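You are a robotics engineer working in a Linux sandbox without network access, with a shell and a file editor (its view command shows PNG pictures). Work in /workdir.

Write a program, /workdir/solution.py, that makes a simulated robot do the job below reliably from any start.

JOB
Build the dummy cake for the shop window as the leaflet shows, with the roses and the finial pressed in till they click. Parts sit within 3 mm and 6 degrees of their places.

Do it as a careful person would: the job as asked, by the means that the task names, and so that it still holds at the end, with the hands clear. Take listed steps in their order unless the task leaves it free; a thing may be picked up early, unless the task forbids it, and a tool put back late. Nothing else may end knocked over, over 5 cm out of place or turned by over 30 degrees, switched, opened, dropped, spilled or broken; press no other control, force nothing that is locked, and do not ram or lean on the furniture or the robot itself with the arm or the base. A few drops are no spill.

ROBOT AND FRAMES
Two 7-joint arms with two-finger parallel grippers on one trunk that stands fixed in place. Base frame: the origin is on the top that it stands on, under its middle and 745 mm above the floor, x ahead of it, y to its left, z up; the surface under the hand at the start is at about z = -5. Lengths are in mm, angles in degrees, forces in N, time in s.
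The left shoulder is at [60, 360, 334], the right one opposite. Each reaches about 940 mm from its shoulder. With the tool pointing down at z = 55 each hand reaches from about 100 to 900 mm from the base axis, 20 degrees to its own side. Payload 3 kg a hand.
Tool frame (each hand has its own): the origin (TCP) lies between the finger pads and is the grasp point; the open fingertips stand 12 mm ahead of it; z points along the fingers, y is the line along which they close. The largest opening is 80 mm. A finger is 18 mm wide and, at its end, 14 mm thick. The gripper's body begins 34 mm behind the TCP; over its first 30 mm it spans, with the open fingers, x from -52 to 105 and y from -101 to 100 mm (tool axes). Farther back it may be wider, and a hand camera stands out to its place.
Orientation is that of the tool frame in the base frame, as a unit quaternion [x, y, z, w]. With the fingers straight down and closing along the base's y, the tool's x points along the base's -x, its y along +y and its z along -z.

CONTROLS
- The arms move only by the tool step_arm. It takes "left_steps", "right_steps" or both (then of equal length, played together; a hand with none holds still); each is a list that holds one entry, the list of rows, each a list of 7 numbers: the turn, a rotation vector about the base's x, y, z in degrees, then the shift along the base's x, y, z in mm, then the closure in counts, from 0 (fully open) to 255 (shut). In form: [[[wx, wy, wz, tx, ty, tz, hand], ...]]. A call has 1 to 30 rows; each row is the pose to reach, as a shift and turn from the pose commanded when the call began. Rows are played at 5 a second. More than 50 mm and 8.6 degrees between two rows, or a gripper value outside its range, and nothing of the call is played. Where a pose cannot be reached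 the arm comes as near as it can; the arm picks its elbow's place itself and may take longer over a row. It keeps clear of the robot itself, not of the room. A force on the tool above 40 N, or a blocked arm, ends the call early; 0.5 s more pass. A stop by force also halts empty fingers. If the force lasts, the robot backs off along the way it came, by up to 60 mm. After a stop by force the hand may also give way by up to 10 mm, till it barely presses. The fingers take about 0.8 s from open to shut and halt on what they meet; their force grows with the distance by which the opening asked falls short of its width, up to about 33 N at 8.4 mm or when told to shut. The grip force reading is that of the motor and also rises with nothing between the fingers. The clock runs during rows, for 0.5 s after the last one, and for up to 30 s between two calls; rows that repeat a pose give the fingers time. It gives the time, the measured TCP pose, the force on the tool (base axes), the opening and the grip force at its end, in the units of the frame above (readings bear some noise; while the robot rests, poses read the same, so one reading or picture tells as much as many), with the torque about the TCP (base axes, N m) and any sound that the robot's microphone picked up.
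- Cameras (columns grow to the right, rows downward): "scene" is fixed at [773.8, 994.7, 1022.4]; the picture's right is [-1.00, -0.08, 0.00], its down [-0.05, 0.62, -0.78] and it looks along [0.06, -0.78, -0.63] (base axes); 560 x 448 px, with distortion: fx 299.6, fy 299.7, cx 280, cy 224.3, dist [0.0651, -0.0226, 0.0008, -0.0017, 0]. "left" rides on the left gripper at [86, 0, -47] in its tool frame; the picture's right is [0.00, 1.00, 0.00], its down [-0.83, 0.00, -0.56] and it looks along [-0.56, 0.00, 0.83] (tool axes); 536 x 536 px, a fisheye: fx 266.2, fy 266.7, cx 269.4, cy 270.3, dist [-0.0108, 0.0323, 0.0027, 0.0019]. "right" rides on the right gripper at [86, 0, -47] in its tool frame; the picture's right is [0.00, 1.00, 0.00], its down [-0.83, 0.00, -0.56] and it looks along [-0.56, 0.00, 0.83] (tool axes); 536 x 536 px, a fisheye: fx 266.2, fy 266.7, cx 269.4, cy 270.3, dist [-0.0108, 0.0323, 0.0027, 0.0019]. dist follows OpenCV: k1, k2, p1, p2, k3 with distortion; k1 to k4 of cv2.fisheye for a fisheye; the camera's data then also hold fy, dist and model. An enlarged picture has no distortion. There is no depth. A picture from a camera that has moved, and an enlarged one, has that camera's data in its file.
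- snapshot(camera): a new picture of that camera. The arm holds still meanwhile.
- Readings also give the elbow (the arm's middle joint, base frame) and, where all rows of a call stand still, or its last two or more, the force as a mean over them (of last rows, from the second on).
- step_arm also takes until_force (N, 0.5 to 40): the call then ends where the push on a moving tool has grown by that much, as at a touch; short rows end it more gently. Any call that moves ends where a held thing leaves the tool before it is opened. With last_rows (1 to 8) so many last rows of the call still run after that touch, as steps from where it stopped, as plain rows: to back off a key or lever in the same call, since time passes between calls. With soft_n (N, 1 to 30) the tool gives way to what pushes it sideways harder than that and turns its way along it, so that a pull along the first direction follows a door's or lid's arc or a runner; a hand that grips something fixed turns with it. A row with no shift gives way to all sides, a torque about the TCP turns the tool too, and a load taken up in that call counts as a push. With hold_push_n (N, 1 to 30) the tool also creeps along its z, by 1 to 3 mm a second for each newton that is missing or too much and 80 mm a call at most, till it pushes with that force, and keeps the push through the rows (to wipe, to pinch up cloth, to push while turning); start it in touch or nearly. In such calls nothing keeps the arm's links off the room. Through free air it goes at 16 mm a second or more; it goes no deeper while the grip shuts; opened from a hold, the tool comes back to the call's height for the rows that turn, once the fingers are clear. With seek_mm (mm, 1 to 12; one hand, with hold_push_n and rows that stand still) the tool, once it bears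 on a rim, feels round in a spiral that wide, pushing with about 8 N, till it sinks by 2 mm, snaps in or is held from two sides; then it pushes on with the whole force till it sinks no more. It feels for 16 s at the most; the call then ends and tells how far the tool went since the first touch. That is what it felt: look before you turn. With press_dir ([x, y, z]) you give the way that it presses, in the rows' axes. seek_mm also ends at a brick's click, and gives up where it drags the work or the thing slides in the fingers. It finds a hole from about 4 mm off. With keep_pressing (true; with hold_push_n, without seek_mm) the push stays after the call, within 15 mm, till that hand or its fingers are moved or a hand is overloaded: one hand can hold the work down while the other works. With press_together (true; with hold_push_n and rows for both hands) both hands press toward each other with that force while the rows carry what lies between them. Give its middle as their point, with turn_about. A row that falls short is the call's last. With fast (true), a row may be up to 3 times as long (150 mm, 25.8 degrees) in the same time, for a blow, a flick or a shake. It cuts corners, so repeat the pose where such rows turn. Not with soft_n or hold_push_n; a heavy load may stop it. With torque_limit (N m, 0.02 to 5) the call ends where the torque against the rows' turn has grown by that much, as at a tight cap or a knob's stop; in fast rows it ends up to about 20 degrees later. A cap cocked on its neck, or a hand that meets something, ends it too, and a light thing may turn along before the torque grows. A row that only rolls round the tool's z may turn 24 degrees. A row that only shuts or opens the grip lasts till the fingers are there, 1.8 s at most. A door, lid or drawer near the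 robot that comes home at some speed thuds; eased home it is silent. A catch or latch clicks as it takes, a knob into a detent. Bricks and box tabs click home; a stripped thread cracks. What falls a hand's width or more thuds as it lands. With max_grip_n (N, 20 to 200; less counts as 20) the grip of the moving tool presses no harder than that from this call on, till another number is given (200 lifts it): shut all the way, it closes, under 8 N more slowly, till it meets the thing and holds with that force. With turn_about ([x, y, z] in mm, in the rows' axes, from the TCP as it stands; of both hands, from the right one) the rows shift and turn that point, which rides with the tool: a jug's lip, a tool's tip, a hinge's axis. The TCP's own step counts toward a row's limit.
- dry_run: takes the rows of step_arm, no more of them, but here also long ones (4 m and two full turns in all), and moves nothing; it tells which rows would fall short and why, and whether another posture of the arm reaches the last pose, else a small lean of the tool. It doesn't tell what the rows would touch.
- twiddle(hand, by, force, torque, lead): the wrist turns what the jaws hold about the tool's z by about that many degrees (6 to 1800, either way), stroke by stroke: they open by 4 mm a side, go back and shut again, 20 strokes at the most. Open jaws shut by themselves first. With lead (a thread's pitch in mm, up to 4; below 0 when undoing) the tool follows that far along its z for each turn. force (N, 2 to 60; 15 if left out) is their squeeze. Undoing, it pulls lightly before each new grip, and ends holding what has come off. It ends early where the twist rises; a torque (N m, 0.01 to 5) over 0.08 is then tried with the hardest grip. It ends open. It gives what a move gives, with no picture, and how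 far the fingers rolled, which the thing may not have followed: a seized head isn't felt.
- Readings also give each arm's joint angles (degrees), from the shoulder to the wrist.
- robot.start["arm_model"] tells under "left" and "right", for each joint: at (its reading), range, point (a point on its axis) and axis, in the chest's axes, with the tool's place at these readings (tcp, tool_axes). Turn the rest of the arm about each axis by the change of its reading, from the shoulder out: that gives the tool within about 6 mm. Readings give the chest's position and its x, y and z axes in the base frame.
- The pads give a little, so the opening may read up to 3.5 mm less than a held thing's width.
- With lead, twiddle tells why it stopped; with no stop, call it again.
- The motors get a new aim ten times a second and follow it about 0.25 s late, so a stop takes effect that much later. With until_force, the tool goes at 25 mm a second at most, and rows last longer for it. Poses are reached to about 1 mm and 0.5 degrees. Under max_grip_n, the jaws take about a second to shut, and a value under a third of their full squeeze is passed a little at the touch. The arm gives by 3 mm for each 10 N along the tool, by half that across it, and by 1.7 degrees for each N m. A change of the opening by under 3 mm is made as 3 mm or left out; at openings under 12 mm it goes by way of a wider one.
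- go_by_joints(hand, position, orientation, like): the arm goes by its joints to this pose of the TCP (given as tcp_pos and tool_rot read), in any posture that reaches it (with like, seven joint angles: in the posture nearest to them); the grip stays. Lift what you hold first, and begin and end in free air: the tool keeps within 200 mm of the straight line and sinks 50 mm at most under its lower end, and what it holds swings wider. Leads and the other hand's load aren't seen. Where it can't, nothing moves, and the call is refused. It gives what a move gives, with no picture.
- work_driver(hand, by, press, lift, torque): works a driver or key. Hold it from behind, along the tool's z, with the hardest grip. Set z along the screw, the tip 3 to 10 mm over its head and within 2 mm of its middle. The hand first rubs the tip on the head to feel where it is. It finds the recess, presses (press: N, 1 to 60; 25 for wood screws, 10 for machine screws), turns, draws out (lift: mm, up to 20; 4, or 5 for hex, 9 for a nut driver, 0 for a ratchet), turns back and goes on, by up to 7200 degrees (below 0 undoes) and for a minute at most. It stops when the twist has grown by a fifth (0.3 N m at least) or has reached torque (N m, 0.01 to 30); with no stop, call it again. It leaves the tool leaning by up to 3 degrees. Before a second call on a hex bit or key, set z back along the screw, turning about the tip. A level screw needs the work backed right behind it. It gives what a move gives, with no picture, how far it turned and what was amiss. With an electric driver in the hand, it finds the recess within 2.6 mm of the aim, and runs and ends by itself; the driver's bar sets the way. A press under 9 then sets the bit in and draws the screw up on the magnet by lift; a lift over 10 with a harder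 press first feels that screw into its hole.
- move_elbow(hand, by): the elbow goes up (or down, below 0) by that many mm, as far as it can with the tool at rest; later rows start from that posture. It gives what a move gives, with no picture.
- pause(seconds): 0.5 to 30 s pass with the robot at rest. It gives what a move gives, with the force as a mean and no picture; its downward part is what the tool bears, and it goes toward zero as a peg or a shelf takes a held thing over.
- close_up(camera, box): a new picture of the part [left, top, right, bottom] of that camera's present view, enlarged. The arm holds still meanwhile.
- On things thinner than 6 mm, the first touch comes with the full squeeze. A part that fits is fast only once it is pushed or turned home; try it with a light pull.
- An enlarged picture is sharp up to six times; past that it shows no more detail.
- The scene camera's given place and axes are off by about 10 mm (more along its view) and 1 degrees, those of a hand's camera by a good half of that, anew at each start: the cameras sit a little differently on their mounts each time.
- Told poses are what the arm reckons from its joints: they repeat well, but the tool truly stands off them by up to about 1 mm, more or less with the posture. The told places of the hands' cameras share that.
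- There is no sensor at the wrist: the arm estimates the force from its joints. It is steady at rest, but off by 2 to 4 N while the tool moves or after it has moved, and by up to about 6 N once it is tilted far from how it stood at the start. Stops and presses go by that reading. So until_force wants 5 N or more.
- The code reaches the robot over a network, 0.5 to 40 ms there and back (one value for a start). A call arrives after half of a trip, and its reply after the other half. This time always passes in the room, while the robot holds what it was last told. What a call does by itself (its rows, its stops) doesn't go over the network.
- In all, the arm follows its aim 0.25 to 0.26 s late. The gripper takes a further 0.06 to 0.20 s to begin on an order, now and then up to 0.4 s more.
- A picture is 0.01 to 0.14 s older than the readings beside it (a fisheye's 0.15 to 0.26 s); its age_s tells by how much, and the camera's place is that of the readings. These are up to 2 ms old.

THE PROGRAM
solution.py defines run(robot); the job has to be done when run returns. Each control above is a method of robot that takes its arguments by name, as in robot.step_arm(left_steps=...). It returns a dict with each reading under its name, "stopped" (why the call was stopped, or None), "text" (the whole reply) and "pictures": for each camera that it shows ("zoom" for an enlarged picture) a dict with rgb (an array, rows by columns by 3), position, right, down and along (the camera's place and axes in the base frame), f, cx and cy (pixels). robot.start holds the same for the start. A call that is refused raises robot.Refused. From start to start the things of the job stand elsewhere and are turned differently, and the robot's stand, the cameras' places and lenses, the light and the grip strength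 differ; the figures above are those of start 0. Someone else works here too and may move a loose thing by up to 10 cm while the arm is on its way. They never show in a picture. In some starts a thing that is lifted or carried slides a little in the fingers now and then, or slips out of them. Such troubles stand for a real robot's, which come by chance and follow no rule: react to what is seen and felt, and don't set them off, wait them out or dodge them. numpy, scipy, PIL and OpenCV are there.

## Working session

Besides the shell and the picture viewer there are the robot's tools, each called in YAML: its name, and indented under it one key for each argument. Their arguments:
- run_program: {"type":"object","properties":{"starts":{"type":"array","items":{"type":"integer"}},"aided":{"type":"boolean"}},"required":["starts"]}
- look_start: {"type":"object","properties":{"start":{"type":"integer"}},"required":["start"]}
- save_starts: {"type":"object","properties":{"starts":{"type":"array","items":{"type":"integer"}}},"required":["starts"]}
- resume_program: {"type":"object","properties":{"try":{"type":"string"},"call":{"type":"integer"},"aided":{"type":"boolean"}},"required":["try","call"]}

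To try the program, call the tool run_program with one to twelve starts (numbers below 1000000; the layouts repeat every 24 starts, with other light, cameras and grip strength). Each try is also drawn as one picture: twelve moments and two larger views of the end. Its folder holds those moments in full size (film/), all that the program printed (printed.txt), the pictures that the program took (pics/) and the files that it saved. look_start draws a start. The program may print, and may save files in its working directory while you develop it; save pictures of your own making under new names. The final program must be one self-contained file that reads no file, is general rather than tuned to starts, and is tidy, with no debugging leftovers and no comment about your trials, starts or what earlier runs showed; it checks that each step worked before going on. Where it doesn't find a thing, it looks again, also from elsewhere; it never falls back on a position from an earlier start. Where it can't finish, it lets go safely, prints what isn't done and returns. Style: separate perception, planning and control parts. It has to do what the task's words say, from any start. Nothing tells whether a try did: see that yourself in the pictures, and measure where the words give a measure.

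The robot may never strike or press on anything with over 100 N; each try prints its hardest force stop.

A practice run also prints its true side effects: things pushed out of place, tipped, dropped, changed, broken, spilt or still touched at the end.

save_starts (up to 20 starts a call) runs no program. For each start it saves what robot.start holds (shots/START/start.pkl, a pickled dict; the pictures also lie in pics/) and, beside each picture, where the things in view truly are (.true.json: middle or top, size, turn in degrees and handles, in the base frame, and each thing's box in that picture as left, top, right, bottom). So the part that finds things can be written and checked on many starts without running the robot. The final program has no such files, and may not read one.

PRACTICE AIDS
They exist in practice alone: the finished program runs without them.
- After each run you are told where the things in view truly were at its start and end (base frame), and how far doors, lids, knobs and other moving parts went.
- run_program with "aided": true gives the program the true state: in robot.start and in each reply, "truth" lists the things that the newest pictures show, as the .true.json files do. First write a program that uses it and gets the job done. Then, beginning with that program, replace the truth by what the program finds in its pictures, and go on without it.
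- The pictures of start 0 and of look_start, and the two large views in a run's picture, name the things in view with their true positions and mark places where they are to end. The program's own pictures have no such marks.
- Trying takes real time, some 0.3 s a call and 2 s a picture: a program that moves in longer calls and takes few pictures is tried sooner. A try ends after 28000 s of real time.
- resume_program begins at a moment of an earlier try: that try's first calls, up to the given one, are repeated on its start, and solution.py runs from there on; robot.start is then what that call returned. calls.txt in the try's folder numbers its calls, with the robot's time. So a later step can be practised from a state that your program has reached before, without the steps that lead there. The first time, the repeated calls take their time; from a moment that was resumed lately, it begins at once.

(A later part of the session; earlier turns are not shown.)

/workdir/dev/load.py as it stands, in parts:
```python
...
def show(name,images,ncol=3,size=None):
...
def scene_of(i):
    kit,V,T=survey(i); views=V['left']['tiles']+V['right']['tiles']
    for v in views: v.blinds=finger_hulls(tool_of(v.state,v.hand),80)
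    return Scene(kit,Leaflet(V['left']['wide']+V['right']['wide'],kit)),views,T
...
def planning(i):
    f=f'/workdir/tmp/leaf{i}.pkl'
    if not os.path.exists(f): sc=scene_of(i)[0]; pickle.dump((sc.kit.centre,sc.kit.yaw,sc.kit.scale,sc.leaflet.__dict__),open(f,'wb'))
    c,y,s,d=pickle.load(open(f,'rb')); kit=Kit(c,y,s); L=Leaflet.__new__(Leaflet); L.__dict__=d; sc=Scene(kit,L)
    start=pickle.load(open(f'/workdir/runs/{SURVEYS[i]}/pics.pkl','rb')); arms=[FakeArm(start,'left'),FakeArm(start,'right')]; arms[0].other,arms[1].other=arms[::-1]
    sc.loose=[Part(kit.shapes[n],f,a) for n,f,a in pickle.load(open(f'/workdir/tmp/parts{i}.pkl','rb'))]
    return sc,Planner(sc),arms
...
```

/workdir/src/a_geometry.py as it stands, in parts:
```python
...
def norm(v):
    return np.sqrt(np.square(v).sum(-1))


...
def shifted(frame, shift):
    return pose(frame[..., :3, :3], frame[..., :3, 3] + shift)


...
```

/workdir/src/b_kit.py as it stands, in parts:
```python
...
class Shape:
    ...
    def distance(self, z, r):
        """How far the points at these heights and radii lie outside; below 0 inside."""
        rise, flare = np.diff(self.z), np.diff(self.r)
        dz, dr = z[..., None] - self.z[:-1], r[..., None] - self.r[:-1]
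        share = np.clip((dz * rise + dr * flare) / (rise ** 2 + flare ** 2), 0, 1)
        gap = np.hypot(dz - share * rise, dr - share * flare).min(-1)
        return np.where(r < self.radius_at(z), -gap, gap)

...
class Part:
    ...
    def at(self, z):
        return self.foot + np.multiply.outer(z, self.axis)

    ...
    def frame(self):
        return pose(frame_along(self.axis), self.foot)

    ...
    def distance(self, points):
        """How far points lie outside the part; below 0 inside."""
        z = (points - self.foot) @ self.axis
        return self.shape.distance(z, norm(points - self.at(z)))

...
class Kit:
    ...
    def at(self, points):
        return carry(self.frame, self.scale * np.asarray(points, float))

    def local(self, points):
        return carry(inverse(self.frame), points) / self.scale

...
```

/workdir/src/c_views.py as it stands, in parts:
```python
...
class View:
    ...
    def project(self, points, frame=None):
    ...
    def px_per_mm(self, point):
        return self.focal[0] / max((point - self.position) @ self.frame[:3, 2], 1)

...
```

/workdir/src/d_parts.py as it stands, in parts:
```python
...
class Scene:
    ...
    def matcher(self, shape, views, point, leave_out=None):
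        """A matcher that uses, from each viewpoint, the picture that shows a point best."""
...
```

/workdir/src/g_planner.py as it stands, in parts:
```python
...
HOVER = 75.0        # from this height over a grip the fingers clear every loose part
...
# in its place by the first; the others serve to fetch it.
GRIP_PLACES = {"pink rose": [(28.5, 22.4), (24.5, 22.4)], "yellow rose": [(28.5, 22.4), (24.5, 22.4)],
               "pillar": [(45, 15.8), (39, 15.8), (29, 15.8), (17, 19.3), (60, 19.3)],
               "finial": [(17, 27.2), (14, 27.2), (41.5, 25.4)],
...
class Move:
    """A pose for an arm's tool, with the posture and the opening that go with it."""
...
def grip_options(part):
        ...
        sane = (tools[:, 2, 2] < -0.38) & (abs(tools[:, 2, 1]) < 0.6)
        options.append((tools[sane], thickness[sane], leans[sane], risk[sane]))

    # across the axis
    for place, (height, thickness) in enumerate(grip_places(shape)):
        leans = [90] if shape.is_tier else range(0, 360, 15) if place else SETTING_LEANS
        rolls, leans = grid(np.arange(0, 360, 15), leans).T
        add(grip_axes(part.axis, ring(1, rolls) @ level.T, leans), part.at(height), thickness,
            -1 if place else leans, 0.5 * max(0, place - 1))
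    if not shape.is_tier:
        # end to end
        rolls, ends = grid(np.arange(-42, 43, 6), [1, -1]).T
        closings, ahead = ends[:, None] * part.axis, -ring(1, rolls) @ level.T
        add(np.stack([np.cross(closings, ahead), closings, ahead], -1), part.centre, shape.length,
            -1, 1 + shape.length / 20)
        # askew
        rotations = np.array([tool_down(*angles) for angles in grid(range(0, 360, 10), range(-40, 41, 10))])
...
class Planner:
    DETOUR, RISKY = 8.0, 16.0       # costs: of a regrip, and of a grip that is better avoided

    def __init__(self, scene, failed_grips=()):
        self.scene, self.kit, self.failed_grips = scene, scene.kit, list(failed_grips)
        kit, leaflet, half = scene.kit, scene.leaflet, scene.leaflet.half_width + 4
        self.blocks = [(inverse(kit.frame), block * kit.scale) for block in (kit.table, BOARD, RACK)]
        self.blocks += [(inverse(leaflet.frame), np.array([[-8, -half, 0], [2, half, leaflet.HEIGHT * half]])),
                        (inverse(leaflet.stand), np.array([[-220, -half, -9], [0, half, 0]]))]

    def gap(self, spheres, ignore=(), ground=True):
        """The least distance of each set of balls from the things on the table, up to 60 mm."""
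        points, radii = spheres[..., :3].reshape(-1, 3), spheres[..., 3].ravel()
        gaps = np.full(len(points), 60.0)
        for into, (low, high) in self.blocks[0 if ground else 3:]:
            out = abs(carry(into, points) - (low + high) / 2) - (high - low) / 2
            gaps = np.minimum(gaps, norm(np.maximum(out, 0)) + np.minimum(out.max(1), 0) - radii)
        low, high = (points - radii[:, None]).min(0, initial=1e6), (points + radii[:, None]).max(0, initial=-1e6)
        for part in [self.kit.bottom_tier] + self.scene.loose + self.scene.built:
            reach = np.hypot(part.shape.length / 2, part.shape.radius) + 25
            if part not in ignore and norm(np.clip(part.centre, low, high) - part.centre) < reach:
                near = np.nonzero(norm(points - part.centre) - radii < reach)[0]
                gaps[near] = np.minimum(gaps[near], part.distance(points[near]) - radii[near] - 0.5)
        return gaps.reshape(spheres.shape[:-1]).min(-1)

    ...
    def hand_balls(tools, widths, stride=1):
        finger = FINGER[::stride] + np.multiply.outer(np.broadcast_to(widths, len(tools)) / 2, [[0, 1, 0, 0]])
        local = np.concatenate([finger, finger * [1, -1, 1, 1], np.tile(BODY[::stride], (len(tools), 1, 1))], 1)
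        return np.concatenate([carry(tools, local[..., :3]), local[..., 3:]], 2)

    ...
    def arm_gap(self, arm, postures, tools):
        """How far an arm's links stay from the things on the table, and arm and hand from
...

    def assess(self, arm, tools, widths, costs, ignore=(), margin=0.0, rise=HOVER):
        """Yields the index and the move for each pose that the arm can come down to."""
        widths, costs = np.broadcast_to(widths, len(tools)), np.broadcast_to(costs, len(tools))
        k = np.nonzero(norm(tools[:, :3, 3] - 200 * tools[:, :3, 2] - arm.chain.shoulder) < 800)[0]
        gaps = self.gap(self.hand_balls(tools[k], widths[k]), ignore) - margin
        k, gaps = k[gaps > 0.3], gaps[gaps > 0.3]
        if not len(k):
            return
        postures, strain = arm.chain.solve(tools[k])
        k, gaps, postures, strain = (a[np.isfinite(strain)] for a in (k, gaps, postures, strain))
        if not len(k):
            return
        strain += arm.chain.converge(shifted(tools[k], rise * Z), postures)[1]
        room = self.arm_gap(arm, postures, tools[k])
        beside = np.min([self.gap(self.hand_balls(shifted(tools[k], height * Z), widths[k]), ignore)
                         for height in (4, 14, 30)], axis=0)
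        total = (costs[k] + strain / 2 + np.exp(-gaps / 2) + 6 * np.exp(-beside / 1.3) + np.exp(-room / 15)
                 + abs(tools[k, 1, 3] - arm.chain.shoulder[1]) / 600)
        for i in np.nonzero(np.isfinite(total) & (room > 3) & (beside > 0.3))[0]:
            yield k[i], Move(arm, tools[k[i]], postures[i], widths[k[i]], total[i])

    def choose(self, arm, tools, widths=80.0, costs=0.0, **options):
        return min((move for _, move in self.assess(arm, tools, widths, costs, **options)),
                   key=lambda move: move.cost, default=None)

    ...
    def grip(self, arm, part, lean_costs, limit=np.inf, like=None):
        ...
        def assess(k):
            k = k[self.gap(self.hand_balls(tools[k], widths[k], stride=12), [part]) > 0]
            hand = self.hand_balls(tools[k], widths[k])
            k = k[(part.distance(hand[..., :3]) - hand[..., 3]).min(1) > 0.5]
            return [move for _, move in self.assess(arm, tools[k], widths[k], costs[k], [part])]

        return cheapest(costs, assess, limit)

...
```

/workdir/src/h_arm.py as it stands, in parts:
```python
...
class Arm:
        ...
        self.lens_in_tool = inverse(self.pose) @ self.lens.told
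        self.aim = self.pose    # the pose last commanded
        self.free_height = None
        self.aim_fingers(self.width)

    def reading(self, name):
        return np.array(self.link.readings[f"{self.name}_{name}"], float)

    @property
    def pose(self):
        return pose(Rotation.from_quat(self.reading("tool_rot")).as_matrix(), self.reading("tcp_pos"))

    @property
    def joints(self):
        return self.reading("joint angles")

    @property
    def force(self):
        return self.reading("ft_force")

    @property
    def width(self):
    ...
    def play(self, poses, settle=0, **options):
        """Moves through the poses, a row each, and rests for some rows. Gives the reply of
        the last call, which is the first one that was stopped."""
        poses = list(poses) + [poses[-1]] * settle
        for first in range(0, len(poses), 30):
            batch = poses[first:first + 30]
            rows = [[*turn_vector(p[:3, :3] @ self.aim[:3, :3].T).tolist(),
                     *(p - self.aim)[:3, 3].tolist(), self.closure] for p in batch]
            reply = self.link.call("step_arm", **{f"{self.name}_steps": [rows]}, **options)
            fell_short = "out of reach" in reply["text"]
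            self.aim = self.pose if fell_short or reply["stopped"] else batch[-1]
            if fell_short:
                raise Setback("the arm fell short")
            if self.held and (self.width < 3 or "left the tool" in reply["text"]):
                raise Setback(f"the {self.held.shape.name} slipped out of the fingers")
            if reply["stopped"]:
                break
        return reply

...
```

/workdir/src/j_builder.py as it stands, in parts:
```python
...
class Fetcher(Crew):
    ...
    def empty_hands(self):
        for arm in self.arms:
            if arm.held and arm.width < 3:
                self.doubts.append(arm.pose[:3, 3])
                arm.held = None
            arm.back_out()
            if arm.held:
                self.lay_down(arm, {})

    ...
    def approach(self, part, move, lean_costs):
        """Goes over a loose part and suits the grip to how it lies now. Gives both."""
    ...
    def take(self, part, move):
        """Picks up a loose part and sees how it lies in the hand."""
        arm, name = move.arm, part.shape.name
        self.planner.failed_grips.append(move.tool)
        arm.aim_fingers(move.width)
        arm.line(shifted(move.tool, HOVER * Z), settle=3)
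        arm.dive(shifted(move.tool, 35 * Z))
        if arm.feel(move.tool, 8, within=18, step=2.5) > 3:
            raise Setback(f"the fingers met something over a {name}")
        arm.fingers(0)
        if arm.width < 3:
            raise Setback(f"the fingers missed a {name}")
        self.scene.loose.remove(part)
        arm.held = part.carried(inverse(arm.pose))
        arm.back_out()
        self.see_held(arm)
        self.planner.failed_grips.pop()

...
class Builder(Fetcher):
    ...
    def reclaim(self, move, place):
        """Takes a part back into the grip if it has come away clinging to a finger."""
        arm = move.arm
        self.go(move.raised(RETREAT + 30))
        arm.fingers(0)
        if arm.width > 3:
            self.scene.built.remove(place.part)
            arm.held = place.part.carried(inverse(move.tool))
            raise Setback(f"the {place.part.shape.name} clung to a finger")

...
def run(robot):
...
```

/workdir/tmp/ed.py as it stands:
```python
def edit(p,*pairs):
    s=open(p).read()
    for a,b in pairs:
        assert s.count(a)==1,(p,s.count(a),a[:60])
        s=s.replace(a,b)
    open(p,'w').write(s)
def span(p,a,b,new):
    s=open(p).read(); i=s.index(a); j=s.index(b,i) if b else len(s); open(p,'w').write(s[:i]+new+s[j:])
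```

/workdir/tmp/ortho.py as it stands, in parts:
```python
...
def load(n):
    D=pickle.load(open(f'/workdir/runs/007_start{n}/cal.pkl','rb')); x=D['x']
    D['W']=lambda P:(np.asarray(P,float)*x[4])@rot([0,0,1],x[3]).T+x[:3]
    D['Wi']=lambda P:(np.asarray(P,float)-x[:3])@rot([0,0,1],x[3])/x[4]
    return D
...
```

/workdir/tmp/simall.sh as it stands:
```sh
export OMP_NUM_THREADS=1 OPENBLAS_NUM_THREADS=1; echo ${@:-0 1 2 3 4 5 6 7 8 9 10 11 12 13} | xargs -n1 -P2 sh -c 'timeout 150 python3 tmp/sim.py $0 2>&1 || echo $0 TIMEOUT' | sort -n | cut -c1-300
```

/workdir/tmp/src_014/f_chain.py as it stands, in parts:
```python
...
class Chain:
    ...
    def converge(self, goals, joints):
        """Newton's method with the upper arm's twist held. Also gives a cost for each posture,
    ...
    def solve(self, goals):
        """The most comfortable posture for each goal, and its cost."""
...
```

```bash
cd /workdir && python3 - <<'EOF'
exec(open('/workdir/dev/load.py').read())
sc,P,arms=planning(4); kit=sc.kit; c=kit.at([-35,423,-80]); near=[p for p in sc.loose if norm(p.centre-c)<90]
for p in near: print(p.shape.name,kit.local(p.centre).round(),p.axis@kit.frame[:3,:3])
s2,views,T=scene_of(4); ims=[]
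for v in s2.matcher(near[0].shape,views,c).views[:2]:
    r=int(80*v.px_per_mm(c)); ims.append(cv2.resize(cv2.getRectSubPix(v.rgb,(2*r,2*r),tuple(map(float,v.project(c)))),(300,300)))
show('a',ims,2)
EOF
```

```text
pink rose [-59. 423. -79.] [ 1.   -0.09  0.02]
pink rose [-11. 422. -73.] [-0.59  0.01 -0.81]
```

View /workdir/tmp/a.png

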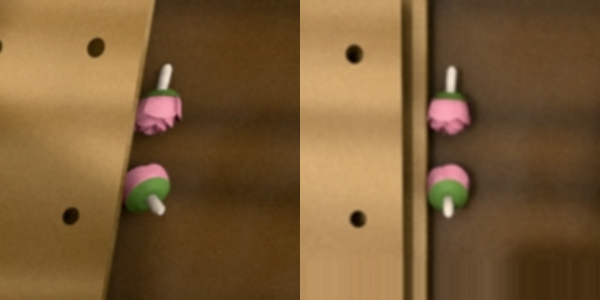

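```bash
cd /workdir && grep -h -B1 "SETBACK the fingers missed" runs/014_start7/trace.txt | cut -c1-130 | head -1; python3 - <<'EOF'
exec(open('tmp/ed.py').read())
edit('src/g_planner.py',
('''GRIP_PLACES = {"pink rose": [(28.5, 22.4), (24.5, 22.4)], "yellow rose": [(28.5, 22.4), (24.5, 22.4)],
''','''GRIP_PLACES = {"pink rose": [(28.5, 22.4), (24.5, 22.4), (4, 5)],
               "yellow rose": [(28.5, 22.4), (24.5, 22.4), (4, 5)],
'''),
("0.5 * max(0, place - 1))","0.5 * max(0, place - 1) + 3 * (thickness < 6))"),
('''    def gap(self, spheres, ignore=(), ground=True):
        """The least distance of each set of balls from the things on the table, up to 60 mm."""
''','''    def gap(self, spheres, ignore=(), ground=True, give=0.0):
        """The least distance of each set of balls from the things on the table, up to 60 mm.
        Small loose parts are taken to give way by the given distance."""
'''),
('''                gaps[near] = np.minimum(gaps[near], part.distance(points[near]) - radii[near] - 0.5)
''','''                slack = give * (part in self.scene.loose and not part.shape.is_tier) - 0.5
                gaps[near] = np.minimum(gaps[near], part.distance(points[near]) - radii[near] + slack)
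'''),
("[part])]\n\n        return cheapest","[part], give=self.GIVE)]\n\n        return cheapest"),
("stride=12), [part]) > 0]","stride=12), [part], give=self.GIVE) > 0]"),
("better avoided\n","better avoided\n    GIVE = 5.0      # as a last resort, a finger may push a small loose part this far aside\n"))
span('src/g_planner.py','    def assess(self, arm','    def choose(self','''    def assess(self, arm, tools, widths, costs, ignore=(), margin=0.0, rise=HOVER, give=0.0):
        """Yields the index and the move for each pose that the arm can come down to."""
        widths, costs = np.broadcast_to(widths, len(tools)), np.broadcast_to(costs, len(tools))

        def hand_gap(height, give=0.0):
            return self.gap(self.hand_balls(shifted(tools[k], height * Z), widths[k]), ignore, give=give) - margin

        k = np.nonzero(norm(tools[:, :3, 3] - 200 * tools[:, :3, 2] - arm.chain.shoulder) < 800)[0]
        for height in 0, 4, 14, 30:
            k = k[hand_gap(height, give) > 0.3]
        if not len(k):
            return
        postures, strain = arm.chain.solve(tools[k])
        k, postures, strain = (a[np.isfinite(strain)] for a in (k, postures, strain))
        if not len(k):
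            return
        strain += arm.chain.converge(shifted(tools[k], rise * Z), postures)[1]
        room, beside = self.arm_gap(arm, postures, tools[k]), np.min([hand_gap(h) for h in (4, 14, 30)], axis=0)
        total = (costs[k] + strain / 2 + np.exp(-hand_gap(0) / 2) + 6 * np.exp(-beside / 1.3) + np.exp(-room / 15)
                 + abs(tools[k, 1, 3] - arm.chain.shoulder[1]) / 600)
        for i in np.nonzero(np.isfinite(total) & (room > 3))[0]:
            yield k[i], Move(arm, tools[k[i]], postures[i], widths[k[i]], total[i])

''')
edit('src/h_arm.py',('''    @property
    def eye(self):''','''    @property
    def is_shut(self):
        return self.width < 1.2

    @property
    def eye(self):'''),("(self.width < 3 or","(self.is_shut or"))
edit('src/j_builder.py',("arm.held and arm.width < 3","arm.held and arm.is_shut"),("        if arm.width < 3:","        if arm.is_shut:"),("if arm.width > 3:","if not arm.is_shut:"))
EOF
sh tmp/simall.sh 4 5 8 9 && sh mk.sh e7
```

```text
95 152.4 l fingers<take<fetch<complete<insist  [732.0, 290.3, 26.4] F [-1.8, 1.1, 1.7] w 0.0 q [-8, 73, 10, 49, 23, 92, 41] 
4 cpu53 t1133 .pin165=10 .pin2s35=12 .pin-30=14 .pin-150=14 .pin5s90=12 .....yel-30=10 .yel3s30=11 .yel-14s38=13 ..pil0=14 .pil16s-90=15 ..fin0=12 .
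5 cpu36 t1007 ..pin30=8 pin179s5=10 .pin-15=11 .pin-30=15 ......yel10s-38=13 .yel-45=13 .pil180=11 .pil-14s-90=14 .pil163s-90=15 ...
8 cpu56 t1135 ..pin-148s-33=12 .pin-15=14 .pin-30=14 .pil-165=11 pin4s-57=13 ...pil0=10 ....pil180=11 yel180s-48=13 ..pil119s90=14 .pil-171s-90=15 ..fin180=12 .
9 cpu63 t1131 .pin55=9 pin-179s-34=12 .pin-22s59=13 .pin-30=14 .pin9s-63=14 ...pil0=13 ...yel178s33=11 .yel-30=12 .pil-135=14 .pil7s-90=14 .pil0=15 ..fin0=9 .
```

run_program:
  starts: [14,15,16,17,18,19,20,21,22,23]
  aided: true

```text
start 14: the program ran to its end; ended at 1517 s after 835 calls; force stops 0; side effects: none; picture: runs/017_start14/film.png
truly, at the start (base frame, mm): middle cake tier middle [505.0, -336.0, 50.0], turned 104.0 degrees; top cake tier middle [576.0, -503.0, 45.0], turned 173.0 degrees; cake pillar middle [465.0, 168.0, 33.0], turned -60.0 degrees; cake pillar middle [714.0, 85.0, 22.0], turned 160.0 degrees; cake pillar middle [508.0, 309.0, 33.0], turned 164.0 degrees; cake pillar middle [577.0, 302.0, 33.0], turned -100.0 degrees; cake pillar middle [791.0, 156.0, 8.0], turned -37.0 degrees; cake pillar middle [765.0, 121.0, 17.0], turned 94.0 degrees; pink sugar rose middle [476.0, 107.0, 24.0], turned 165.0 degrees; pink sugar rose middle [724.0, -7.0, 21.0], turned 126.0 degrees; pink sugar rose middle [735.0, 261.0, 23.0], turned -150.0 degrees; pink sugar rose middle [477.0, 244.0, 23.0], turned 72.0 degrees; pink sugar rose middle [723.0, -63.0, 23.0], turned -122.0 degrees; pink sugar rose middle [807.0, 217.0, 8.0], turned -20.0 degrees; yellow sugar rose middle [750.0, -333.0, 10.0], turned 118.0 degrees; yellow sugar rose middle [680.0, 141.0, 31.0], turned -6.0 degrees
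truly, at the end (base frame, mm): middle cake tier middle [568.0, -116.0, 172.0], turned 83.0 degrees; top cake tier middle [567.0, -116.0, 266.0], turned -157.0 degrees; cake pillar middle [590.0, -166.0, 107.0], turned -27.0 degrees; cake pillar middle [580.0, -146.0, 205.0], turned -23.0 degrees; cake pillar middle [515.0, -110.0, 107.0], turned 123.0 degrees; cake pillar middle [601.0, -72.0, 107.0], turned -45.0 degrees; cake pillar middle [535.0, -112.0, 205.0], turned -155.0 degrees; cake pillar middle [588.0, -89.0, 205.0], turned -95.0 degrees; pink sugar rose middle [639.0, -169.0, 90.0], turned 55.0 degrees; pink sugar rose middle [649.0, -81.0, 90.0], turned -35.0 degrees; pink sugar rose middle [558.0, -204.0, 90.0], turned 105.0 degrees; pink sugar rose middle [497.0, -64.0, 90.0], turned 95.0 degrees; pink sugar rose middle [487.0, -151.0, 90.0], turned -175.0 degrees; pink sugar rose middle [578.0, -28.0, 90.0], turned 14.0 degrees; yellow sugar rose middle [547.0, -67.0, 189.0], turned -165.0 degrees; yellow sugar rose middle [621.0, -122.0, 189.0], turned -52.0 degrees
The cake is built.

start 15: the program ran to its end; ended at 1330 s after 712 calls; force stops 0; side effects: none; picture: runs/017_start15/film.png
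truly, at the start (base frame, mm): middle cake tier middle [548.0, -297.0, 50.0], turned 111.0 degrees; top cake tier middle [769.0, -409.0, 42.0], turned 162.0 degrees; cake pillar middle [405.0, 118.0, 7.0], turned 71.0 degrees; cake pillar middle [654.0, 365.0, 7.0], turned -95.0 degrees; cake pillar middle [551.0, 370.0, 7.0], turned -90.0 degrees; cake pillar middle [488.0, 358.0, 32.0], turned 65.0 degrees; cake pillar middle [715.0, 407.0, 7.0], turned 62.0 degrees; cake pillar middle [408.0, 234.0, 7.0], turned 161.0 degrees; pink sugar rose middle [733.0, 114.0, 27.0], turned -38.0 degrees; pink sugar rose middle [710.0, 299.0, 22.0], turned -164.0 degrees; pink sugar rose middle [785.0, 145.0, 14.0], turned 108.0 degrees; pink sugar rose middle [457.0, 279.0, 22.0], turned -168.0 degrees; pink sugar rose middle [728.0, 260.0, 22.0], turned -171.0 degrees; pink sugar rose middle [578.0, 210.0, 30.0], turned 1.0 degrees; yellow sugar rose middle [765.0, 104.0, 8.0], turned 87.0 degrees; yellow sugar rose middle [512.0, 456.0, 9.0], turned -120.0 degrees
truly, at the end (base frame, mm): middle cake tier middle [582.0, -66.0, 175.0], turned -28.0 degrees; top cake tier middle [583.0, -65.0, 271.0], turned -28.0 degrees; cake pillar middle [612.0, -112.0, 108.0], turned 81.0 degrees; cake pillar middle [600.0, -94.0, 209.0], turned 76.0 degrees; cake pillar middle [598.0, -37.0, 209.0], turned 46.0 degrees; cake pillar middle [528.0, -67.0, 108.0], turned 57.0 degrees; cake pillar middle [609.0, -17.0, 108.0], turned -72.0 degrees; cake pillar middle [549.0, -67.0, 209.0], turned -126.0 degrees; pink sugar rose middle [662.0, -109.0, 91.0], turned 156.0 degrees; pink sugar rose middle [585.0, -156.0, 91.0], turned 7.0 degrees; pink sugar rose middle [503.0, -22.0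, 91.0], turned 36.0 degrees; pink sugar rose middle [505.0, -112.0, 91.0], turned 126.0 degrees; pink sugar rose middle [581.0, 25.0, 91.0], turned 122.0 degrees; pink sugar rose middle [660.0, -18.0, 91.0], turned 52.0 degrees; yellow sugar rose middle [553.0, -20.0, 192.0], turned 136.0 degrees; yellow sugar rose middle [637.0, -64.0, 192.0], turned -92.0 degrees
The cake is built.

start 16: the program ran to its end; ended at 1386 s after 736 calls; force stops 0; side effects: none; picture: runs/017_start16/film.png
truly, at the start (base frame, mm): middle cake tier middle [501.0, -252.0, 51.0], turned 107.0 degrees; top cake tier middle [630.0, -349.0, 46.0], turned 72.0 degrees; cake pillar middle [480.0, 141.0, 49.0], turned 87.0 degrees; cake pillar middle [693.0, 3.0, 23.0], turned -13.0 degrees; cake pillar middle [720.0, 152.0, 33.0], turned 2.0 degrees; cake pillar middle [486.0, 290.0, 49.0], turned 87.0 degrees; cake pillar middle [383.0, 238.0, 9.0], turned -177.0 degrees; cake pillar middle [415.0, 305.0, 15.0], turned -138.0 degrees; pink sugar rose middle [680.0, 130.0, 24.0], turned -13.0 degrees; pink sugar rose middle [684.0, 345.0, 24.0], turned 180.0 degrees; pink sugar rose middle [458.0, 392.0, 11.0], turned -165.0 degrees; pink sugar rose middle [587.0, 398.0, 11.0], turned 171.0 degrees; pink sugar rose middle [689.0, -102.0, 24.0], turned -111.0 degrees; pink sugar rose middle [697.0, 252.0, 24.0], turned -177.0 degrees; yellow sugar rose middle [539.0, 390.0, 11.0], turned 175.0 degrees; yellow sugar rose middle [441.0, 168.0, 24.0], turned -177.0 degrees
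truly, at the end (base frame, mm): middle cake tier middle [549.0, -30.0, 172.0], turned -32.0 degrees; top cake tier middle [548.0, -30.0, 265.0], turned -33.0 degrees; cake pillar middle [574.0, -78.0, 107.0], turned 50.0 degrees; cake pillar middle [567.0, -3.0, 205.0], turned -26.0 degrees; cake pillar middle [578.0, 15.0, 107.0], turned 16.0 degrees; cake pillar middle [495.0, -28.0, 107.0], turned 106.0 degrees; cake pillar middle [564.0, -60.0, 205.0], turned -18.0 degrees; cake pillar middle [517.0, -29.0, 205.0], turned 147.0 degrees; pink sugar rose middle [545.0, -118.0, 90.0], turned 85.0 degrees; pink sugar rose middle [471.0, -70.0, 90.0], turned -52.0 degrees; pink sugar rose middle [623.0, -77.0, 90.0], turned -11.0 degrees; pink sugar rose middle [627.0, 11.0, 90.0], turned 57.0 degrees; pink sugar rose middle [475.0, 18.0, 90.0], turned 85.0 degrees; pink sugar rose middle [553.0, 58.0, 90.0], turned 76.0 degrees; yellow sugar rose middle [525.0, 16.0, 189.0], turned 87.0 degrees; yellow sugar rose middle [521.0, -75.0, 189.0], turned 153.0 degrees
The cake is built.

start 17: the program ran to its end; ended at 1485 s after 753 calls; force stops 0; side effects: none; picture: runs/017_start17/film.png
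truly, at the start (base frame, mm): middle cake tier middle [545.0, -387.0, 48.0], turned 107.0 degrees; top cake tier middle [729.0, -473.0, 43.0], turned 89.0 degrees; cake pillar middle [785.0, -103.0, 7.0], turned -103.0 degrees; cake pillar middle [471.0, 239.0, 20.0], turned -172.0 degrees; cake pillar middle [583.0, 343.0, 12.0], turned -122.0 degrees; cake pillar middle [518.0, 335.0, 31.0], turned 144.0 degrees; cake pillar middle [474.0, 81.0, 20.0], turned 11.0 degrees; cake pillar middle [762.0, 122.0, 31.0], turned 138.0 degrees; pink sugar rose middle [448.0, 126.0, 13.0], turned -16.0 degrees; pink sugar rose middle [764.0, 170.0, 8.0], turned -65.0 degrees; pink sugar rose middle [739.0, 323.0, 11.0], turned 106.0 degrees; pink sugar rose middle [714.0, 128.0, 22.0], turned 24.0 degrees; pink sugar rose middle [797.0, -52.0, 8.0], turned -140.0 degrees; pink sugar rose middle [728.0, 76.0, 21.0], turned -92.0 degrees; yellow sugar rose middle [669.0, 83.0, 29.0], turned -1.0 degrees; yellow sugar rose middle [736.0, 221.0, 21.0], turned -85.0 degrees
truly, at the end (base frame, mm): middle cake tier middle [584.0, -82.0, 169.0], turned -31.0 degrees; top cake tier middle [584.0, -81.0, 262.0], turned -31.0 degrees; cake pillar middle [600.0, -110.0, 202.0], turned 57.0 degrees; cake pillar middle [552.0, -81.0, 202.0], turned 74.0 degrees; cake pillar middle [609.0, -129.0, 104.0], turned -156.0 degrees; cake pillar middle [531.0, -81.0, 104.0], turned 98.0 degrees; cake pillar middle [601.0, -55.0, 202.0], turned -128.0 degrees; cake pillar middle [612.0, -37.0, 104.0], turned -167.0 degrees; pink sugar rose middle [582.0, -170.0, 88.0], turned -97.0 degrees; pink sugar rose middle [659.0, -127.0, 88.0], turned 55.0 degrees; pink sugar rose middle [586.0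, 6.0, 88.0], turned 3.0 degrees; pink sugar rose middle [507.0, -124.0, 88.0], turned 92.0 degrees; pink sugar rose middle [509.0, -36.0, 88.0], turned 43.0 degrees; pink sugar rose middle [661.0, -40.0, 88.0], turned 149.0 degrees; yellow sugar rose middle [637.0, -83.0, 186.0], turned 32.0 degrees; yellow sugar rose middle [557.0, -128.0, 186.0], turned 115.0 degrees
The cake is built.

start 18: the program ran to its end; ended at 2132 s after 861 calls; force stops 0; side effects: none; picture: runs/017_start18/film.png
truly, at the start (base frame, mm): middle cake tier middle [513.0, -313.0, 41.0], turned 108.0 degrees; top cake tier middle [690.0, -468.0, 36.0], turned -21.0 degrees; cake pillar middle [423.0, 142.0, 24.0], turned 133.0 degrees; cake pillar middle [732.0, 312.0, 24.0], turned 6.0 degrees; cake pillar middle [493.0, 173.0, 39.0], turned 88.0 degrees; cake pillar middle [437.0, 252.0, 24.0], turned -53.0 degrees; cake pillar middle [744.0, 149.0, 5.0], turned -88.0 degrees; cake pillar middle [673.0, 313.0, 24.0], turned 15.0 degrees; pink sugar rose middle [599.0, 330.0, 1.0], turned 75.0 degrees; pink sugar rose middle [500.0, 323.0, 2.0], turned -61.0 degrees; pink sugar rose middle [713.0, 169.0, 14.0], turned 5.0 degrees; pink sugar rose middle [690.0, 122.0, 14.0], turned 71.0 degrees; pink sugar rose middle [420.0, 59.0, 7.0], turned -144.0 degrees; pink sugar rose middle [572.0, 361.0, -1.0], turned -111.0 degrees; yellow sugar rose middle [708.0, 217.0, 14.0], turned -161.0 degrees; yellow sugar rose middle [707.0, 46.0, 14.0], turned -133.0 degrees
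truly, at the end (base frame, mm): middle cake tier middle [559.0, -94.0, 161.0], turned -152.0 degrees; top cake tier middle [560.0, -94.0, 253.0], turned -149.0 degrees; cake pillar middle [576.0, -66.0, 194.0], turned 117.0 degrees; cake pillar middle [588.0, -48.0, 96.0], turned 72.0 degrees; cake pillar middle [527.0, -93.0, 194.0], turned 51.0 degrees; cake pillar middle [584.0, -140.0, 96.0], turned -4.0 degrees; cake pillar middle [575.0, -122.0, 194.0], turned -105.0 degrees; cake pillar middle [507.0, -91.0, 96.0], turned 18.0 degrees; pink sugar rose middle [556.0, -179.0, 80.0], turned 10.0 degrees; pink sugar rose middle [486.0, -47.0, 80.0], turned 90.0 degrees; pink sugar rose middle [636.0, -52.0, 80.0], turned 55.0 degrees; pink sugar rose middle [483.0, -133.0, 80.0], turned 131.0 degrees; pink sugar rose middle [633.0, -139.0, 80.0], turned -173.0 degrees; pink sugar rose middle [563.0, -6.0, 80.0], turned -119.0 degrees; yellow sugar rose middle [535.0, -48.0, 177.0], turned 75.0 degrees; yellow sugar rose middle [612.0, -95.0, 177.0], turned 92.0 degrees
The cake is built.

start 19: the program ran to its end; ended at 1602 s after 781 calls; force stops 0; side effects: none; picture: runs/017_start19/film.png
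truly, at the start (base frame, mm): middle cake tier middle [536.0, -403.0, 50.0], turned 104.0 degrees; top cake tier middle [666.0, -511.0, 45.0], turned 69.0 degrees; cake pillar middle [452.0, 1.0, 7.0], turned -7.0 degrees; cake pillar middle [462.0, 51.0, 11.0], turned 100.0 degrees; cake pillar middle [752.0, 256.0, 11.0], turned -22.0 degrees; cake pillar middle [508.0, 300.0, 7.0], turned 180.0 degrees; cake pillar middle [745.0, -22.0, 21.0], turned -173.0 degrees; cake pillar middle [602.0, 296.0, 7.0], turned 73.0 degrees; pink sugar rose middle [761.0, -71.0, 23.0], turned -93.0 degrees; pink sugar rose middle [465.0, 104.0, 13.0], turned -120.0 degrees; pink sugar rose middle [679.0, 290.0, 8.0], turned -87.0 degrees; pink sugar rose middle [455.0, 183.0, 8.0], turned -138.0 degrees; pink sugar rose middle [617.0, 0.0, 30.0], turned -6.0 degrees; pink sugar rose middle [627.0, 103.0, 30.0], turned -6.0 degrees; yellow sugar rose middle [774.0, 15.0, 22.0], turned -169.0 degrees; yellow sugar rose middle [758.0, 105.0, 22.0], turned 145.0 degrees
truly, at the end (base frame, mm): middle cake tier middle [600.0, -175.0, 177.0], turned -36.0 degrees; top cake tier middle [599.0, -173.0, 274.0], turned 84.0 degrees; cake pillar middle [614.0, -206.0, 211.0], turned 53.0 degrees; cake pillar middle [620.0, -147.0, 211.0], turned 114.0 degrees; cake pillar middle [544.0, -169.0, 109.0], turned -135.0 degrees; cake pillar middle [632.0, -129.0, 109.0], turned 78.0 degrees; cake pillar middle [566.0, -171.0, 211.0], turned 24.0 degrees; cake pillar middle [623.0, -225.0, 109.0], turned -125.0 degrees; pink sugar rose middle [590.0, -265.0, 92.0], turned -107.0 degrees; pink sugar rose middle [674.0, -227.0, 92.0], turned 169.0 degrees; pink sugar rose middle [525.0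, -120.0, 92.0], turned -45.0 degrees; pink sugar rose middle [516.0, -211.0, 92.0], turned -56.0 degrees; pink sugar rose middle [609.0, -82.0, 92.0], turned -31.0 degrees; pink sugar rose middle [683.0, -136.0, 92.0], turned 103.0 degrees; yellow sugar rose middle [655.0, -181.0, 194.0], turned 45.0 degrees; yellow sugar rose middle [568.0, -220.0, 194.0], turned 166.0 degrees
The cake is built.

start 20: the program ran to its end; ended at 1567 s after 889 calls; force stops 0; side effects: none; picture: runs/017_start20/film.png
truly, at the start (base frame, mm): middle cake tier middle [446.0, -272.0, 47.0], turned -37.0 degrees; top cake tier middle [671.0, -315.0, 37.0], turned -77.0 degrees; cake pillar middle [700.0, 284.0, 18.0], turned 44.0 degrees; cake pillar middle [733.0, 325.0, 6.0], turned 161.0 degrees; cake pillar middle [411.0, 331.0, 11.0], turned 109.0 degrees; cake pillar middle [488.0, 353.0, 44.0], turned 84.0 degrees; cake pillar middle [520.0, 462.0, 6.0], turned 142.0 degrees; cake pillar middle [622.0, 453.0, 30.0], turned 172.0 degrees; pink sugar rose middle [442.0, 288.0, 20.0], turned 174.0 degrees; pink sugar rose middle [673.0, 190.0, 20.0], turned -63.0 degrees; pink sugar rose middle [717.0, 428.0, 8.0], turned -127.0 degrees; pink sugar rose middle [693.0, 375.0, 20.0], turned 146.0 degrees; pink sugar rose middle [546.0, 200.0, 28.0], turned -6.0 degrees; pink sugar rose middle [412.0, 239.0, 8.0], turned 73.0 degrees; yellow sugar rose middle [414.0, 442.0, 7.0], turned -146.0 degrees; yellow sugar rose middle [453.0, 403.0, 20.0], turned -180.0 degrees
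truly, at the end (base frame, mm): middle cake tier middle [528.0, 37.0, 165.0], turned 84.0 degrees; top cake tier middle [528.0, 37.0, 256.0], turned 83.0 degrees; cake pillar middle [547.0, 62.0, 197.0], turned -5.0 degrees; cake pillar middle [541.0, 8.0, 197.0], turned 146.0 degrees; cake pillar middle [549.0, -10.0, 101.0], turned -75.0 degrees; cake pillar middle [477.0, 44.0, 101.0], turned 83.0 degrees; cake pillar middle [496.0, 41.0, 197.0], turned 55.0 degrees; cake pillar middle [560.0, 80.0, 101.0], turned 81.0 degrees; pink sugar rose middle [597.0, -13.0, 85.0], turned -8.0 degrees; pink sugar rose middle [450.0, 4.0, 85.0], turned 82.0 degrees; pink sugar rose middle [538.0, 123.0, 85.0], turned 89.0 degrees; pink sugar rose middle [459.0, 89.0, 85.0], turned 87.0 degrees; pink sugar rose middle [607.0, 73.0, 85.0], turned 149.0 degrees; pink sugar rose middle [519.0, -47.0, 85.0], turned 151.0 degrees; yellow sugar rose middle [508.0, 84.0, 181.0], turned -107.0 degrees; yellow sugar rose middle [498.0, -5.0, 181.0], turned 144.0 degrees
The cake is built.

start 21: the program ran to its end; ended at 1340 s after 710 calls; force stops 0; side effects: none; picture: runs/017_start21/film.png
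truly, at the start (base frame, mm): middle cake tier middle [477.0, -399.0, 49.0], turned 0.0 degrees; top cake tier middle [696.0, -406.0, 40.0], turned 56.0 degrees; cake pillar middle [696.0, 261.0, 7.0], turned -22.0 degrees; cake pillar middle [533.0, 370.0, 31.0], turned -16.0 degrees; cake pillar middle [645.0, 334.0, 19.0], turned -25.0 degrees; cake pillar middle [593.0, 354.0, 31.0], turned -21.0 degrees; cake pillar middle [349.0, 129.0, 12.0], turned -31.0 degrees; cake pillar middle [415.0, 367.0, 31.0], turned 98.0 degrees; pink sugar rose middle [388.0, 96.0, 22.0], turned 179.0 degrees; pink sugar rose middle [507.0, 256.0, 30.0], turned 1.0 degrees; pink sugar rose middle [689.0, -53.0, 8.0], turned -152.0 degrees; pink sugar rose middle [629.0, 272.0, 22.0], turned 151.0 degrees; pink sugar rose middle [509.0, 108.0, 30.0], turned 1.0 degrees; pink sugar rose middle [371.0, 288.0, 11.0], turned 150.0 degrees; yellow sugar rose middle [667.0, 388.0, 8.0], turned 77.0 degrees; yellow sugar rose middle [625.0, 141.0, 22.0], turned -154.0 degrees
truly, at the end (base frame, mm): middle cake tier middle [513.0, -60.0, 169.0], turned 91.0 degrees; top cake tier middle [512.0, -60.0, 262.0], turned -149.0 degrees; cake pillar middle [480.0, -61.0, 202.0], turned -105.0 degrees; cake pillar middle [538.0, -12.0, 104.0], turned 10.0 degrees; cake pillar middle [528.0, -32.0, 202.0], turned 5.0 degrees; cake pillar middle [459.0, -60.0, 104.0], turned -17.0 degrees; cake pillar middle [530.0, -88.0, 202.0], turned 20.0 degrees; cake pillar middle [540.0, -104.0, 104.0], turned 155.0 degrees; pink sugar rose middle [514.0, -146.0, 88.0], turned 32.0 degrees; pink sugar rose middle [586.0, -13.0, 88.0], turned -142.0 degrees; pink sugar rose middle [435.0, -17.0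, 88.0], turned 55.0 degrees; pink sugar rose middle [588.0, -100.0, 88.0], turned -18.0 degrees; pink sugar rose middle [510.0, 29.0, 88.0], turned -116.0 degrees; pink sugar rose middle [437.0, -104.0, 88.0], turned -25.0 degrees; yellow sugar rose middle [565.0, -59.0, 185.0], turned 45.0 degrees; yellow sugar rose middle [488.0, -106.0, 185.0], turned -52.0 degrees
The cake is built.

start 22: the program ran to its end; ended at 1604 s after 865 calls; force stops 0; side effects: none; picture: runs/017_start22/film.png
truly, at the start (base frame, mm): middle cake tier middle [570.0, -309.0, 49.0], turned 78.0 degrees; top cake tier middle [738.0, -486.0, 40.0], turned -74.0 degrees; cake pillar middle [518.0, 276.0, 47.0], turned -37.0 degrees; cake pillar middle [625.0, 341.0, 12.0], turned 147.0 degrees; cake pillar middle [462.0, 221.0, 32.0], turned -158.0 degrees; cake pillar middle [663.0, 344.0, 32.0], turned -133.0 degrees; cake pillar middle [774.0, 106.0, 32.0], turned 73.0 degrees; cake pillar middle [724.0, 203.0, 21.0], turned -178.0 degrees; pink sugar rose middle [499.0, 332.0, 10.0], turned -153.0 degrees; pink sugar rose middle [571.0, 350.0, 9.0], turned 30.0 degrees; pink sugar rose middle [759.0, 63.0, 22.0], turned -71.0 degrees; pink sugar rose middle [752.0, 158.0, 22.0], turned 130.0 degrees; pink sugar rose middle [484.0, 88.0, 22.0], turned -170.0 degrees; pink sugar rose middle [790.0, 225.0, 15.0], turned 140.0 degrees; yellow sugar rose middle [772.0, 312.0, 14.0], turned -47.0 degrees; yellow sugar rose middle [675.0, 365.0, 14.0], turned 145.0 degrees
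truly, at the end (base frame, mm): middle cake tier middle [617.0, -79.0, 168.0], turned -146.0 degrees; top cake tier middle [617.0, -78.0, 259.0], turned -27.0 degrees; cake pillar middle [640.0, -31.0, 104.0], turned -153.0 degrees; cake pillar middle [631.0, -50.0, 200.0], turned 85.0 degrees; cake pillar middle [646.0, -121.0, 104.0], turned -134.0 degrees; cake pillar middle [565.0, -81.0, 104.0], turned -118.0 degrees; cake pillar middle [585.0, -81.0, 200.0], turned 133.0 degrees; cake pillar middle [635.0, -105.0, 200.0], turned 20.0 degrees; pink sugar rose middle [611.0, 9.0, 88.0], turned 88.0 degrees; pink sugar rose middle [688.0, -29.0, 88.0], turned 96.0 degrees; pink sugar rose middle [539.0, -39.0, 88.0], turned 117.0 degrees; pink sugar rose middle [622.0, -163.0, 88.0], turned -167.0 degrees; pink sugar rose middle [694.0, -115.0, 88.0], turned 74.0 degrees; pink sugar rose middle [545.0, -125.0, 88.0], turned 177.0 degrees; yellow sugar rose middle [594.0, -125.0, 184.0], turned -43.0 degrees; yellow sugar rose middle [669.0, -75.0, 184.0], turned -94.0 degrees
The cake is built.

start 23: the program ran to its end; ended at 3101 s after 1126 calls; force stops 0; side effects: none; picture: runs/017_start23/film.png
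truly, at the start (base frame, mm): middle cake tier middle [483.0, -446.0, 48.0], turned -77.0 degrees; top cake tier middle [682.0, -517.0, 43.0], turned -56.0 degrees; cake pillar middle [711.0, 27.0, 18.0], turned -83.0 degrees; cake pillar middle [567.0, 277.0, 12.0], turned -178.0 degrees; cake pillar middle [437.0, 265.0, 30.0], turned 15.0 degrees; cake pillar middle [446.0, 135.0, 19.0], turned 3.0 degrees; cake pillar middle [620.0, 263.0, 30.0], turned -169.0 degrees; cake pillar middle [517.0, 289.0, 6.0], turned 174.0 degrees; pink sugar rose middle [380.0, 51.0, 7.0], turned 108.0 degrees; pink sugar rose middle [731.0, 270.0, 7.0], turned 106.0 degrees; pink sugar rose middle [744.0, -262.0, 8.0], turned -94.0 degrees; pink sugar rose middle [405.0, 226.0, 13.0], turned 174.0 degrees; pink sugar rose middle [398.0, 31.0, 7.0], turned -121.0 degrees; pink sugar rose middle [743.0, 168.0, 7.0], turned -87.0 degrees; yellow sugar rose middle [732.0, -10.0, 13.0], turned 10.0 degrees; yellow sugar rose middle [704.0, 62.0, 19.0], turned -128.0 degrees
truly, at the end (base frame, mm): middle cake tier middle [560.0, -149.0, 170.0], turned -31.0 degrees; top cake tier middle [560.0, -148.0, 264.0], turned 89.0 degrees; cake pillar middle [527.0, -148.0, 203.0], turned 47.0 degrees; cake pillar middle [586.0, -196.0, 104.0], turned 149.0 degrees; cake pillar middle [505.0, -148.0, 104.0], turned 87.0 degrees; cake pillar middle [576.0, -177.0, 203.0], turned 148.0 degrees; cake pillar middle [587.0, -103.0, 104.0], turned -105.0 degrees; cake pillar middle [577.0, -121.0, 203.0], turned -33.0 degrees; pink sugar rose middle [482.0, -193.0, 88.0], turned 85.0 degrees; pink sugar rose middle [558.0, -238.0, 88.0], turned -177.0 degrees; pink sugar rose middle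 [636.0, -106.0, 88.0], turned 137.0 degrees; pink sugar rose middle [635.0, -195.0, 88.0], turned 120.0 degrees; pink sugar rose middle [483.0, -105.0, 88.0], turned -124.0 degrees; pink sugar rose middle [560.0, -61.0, 88.0], turned -142.0 degrees; yellow sugar rose middle [532.0, -194.0, 187.0], turned 146.0 degrees; yellow sugar rose middle [613.0, -150.0, 187.0], turned 85.0 degrees
The cake is built.
```

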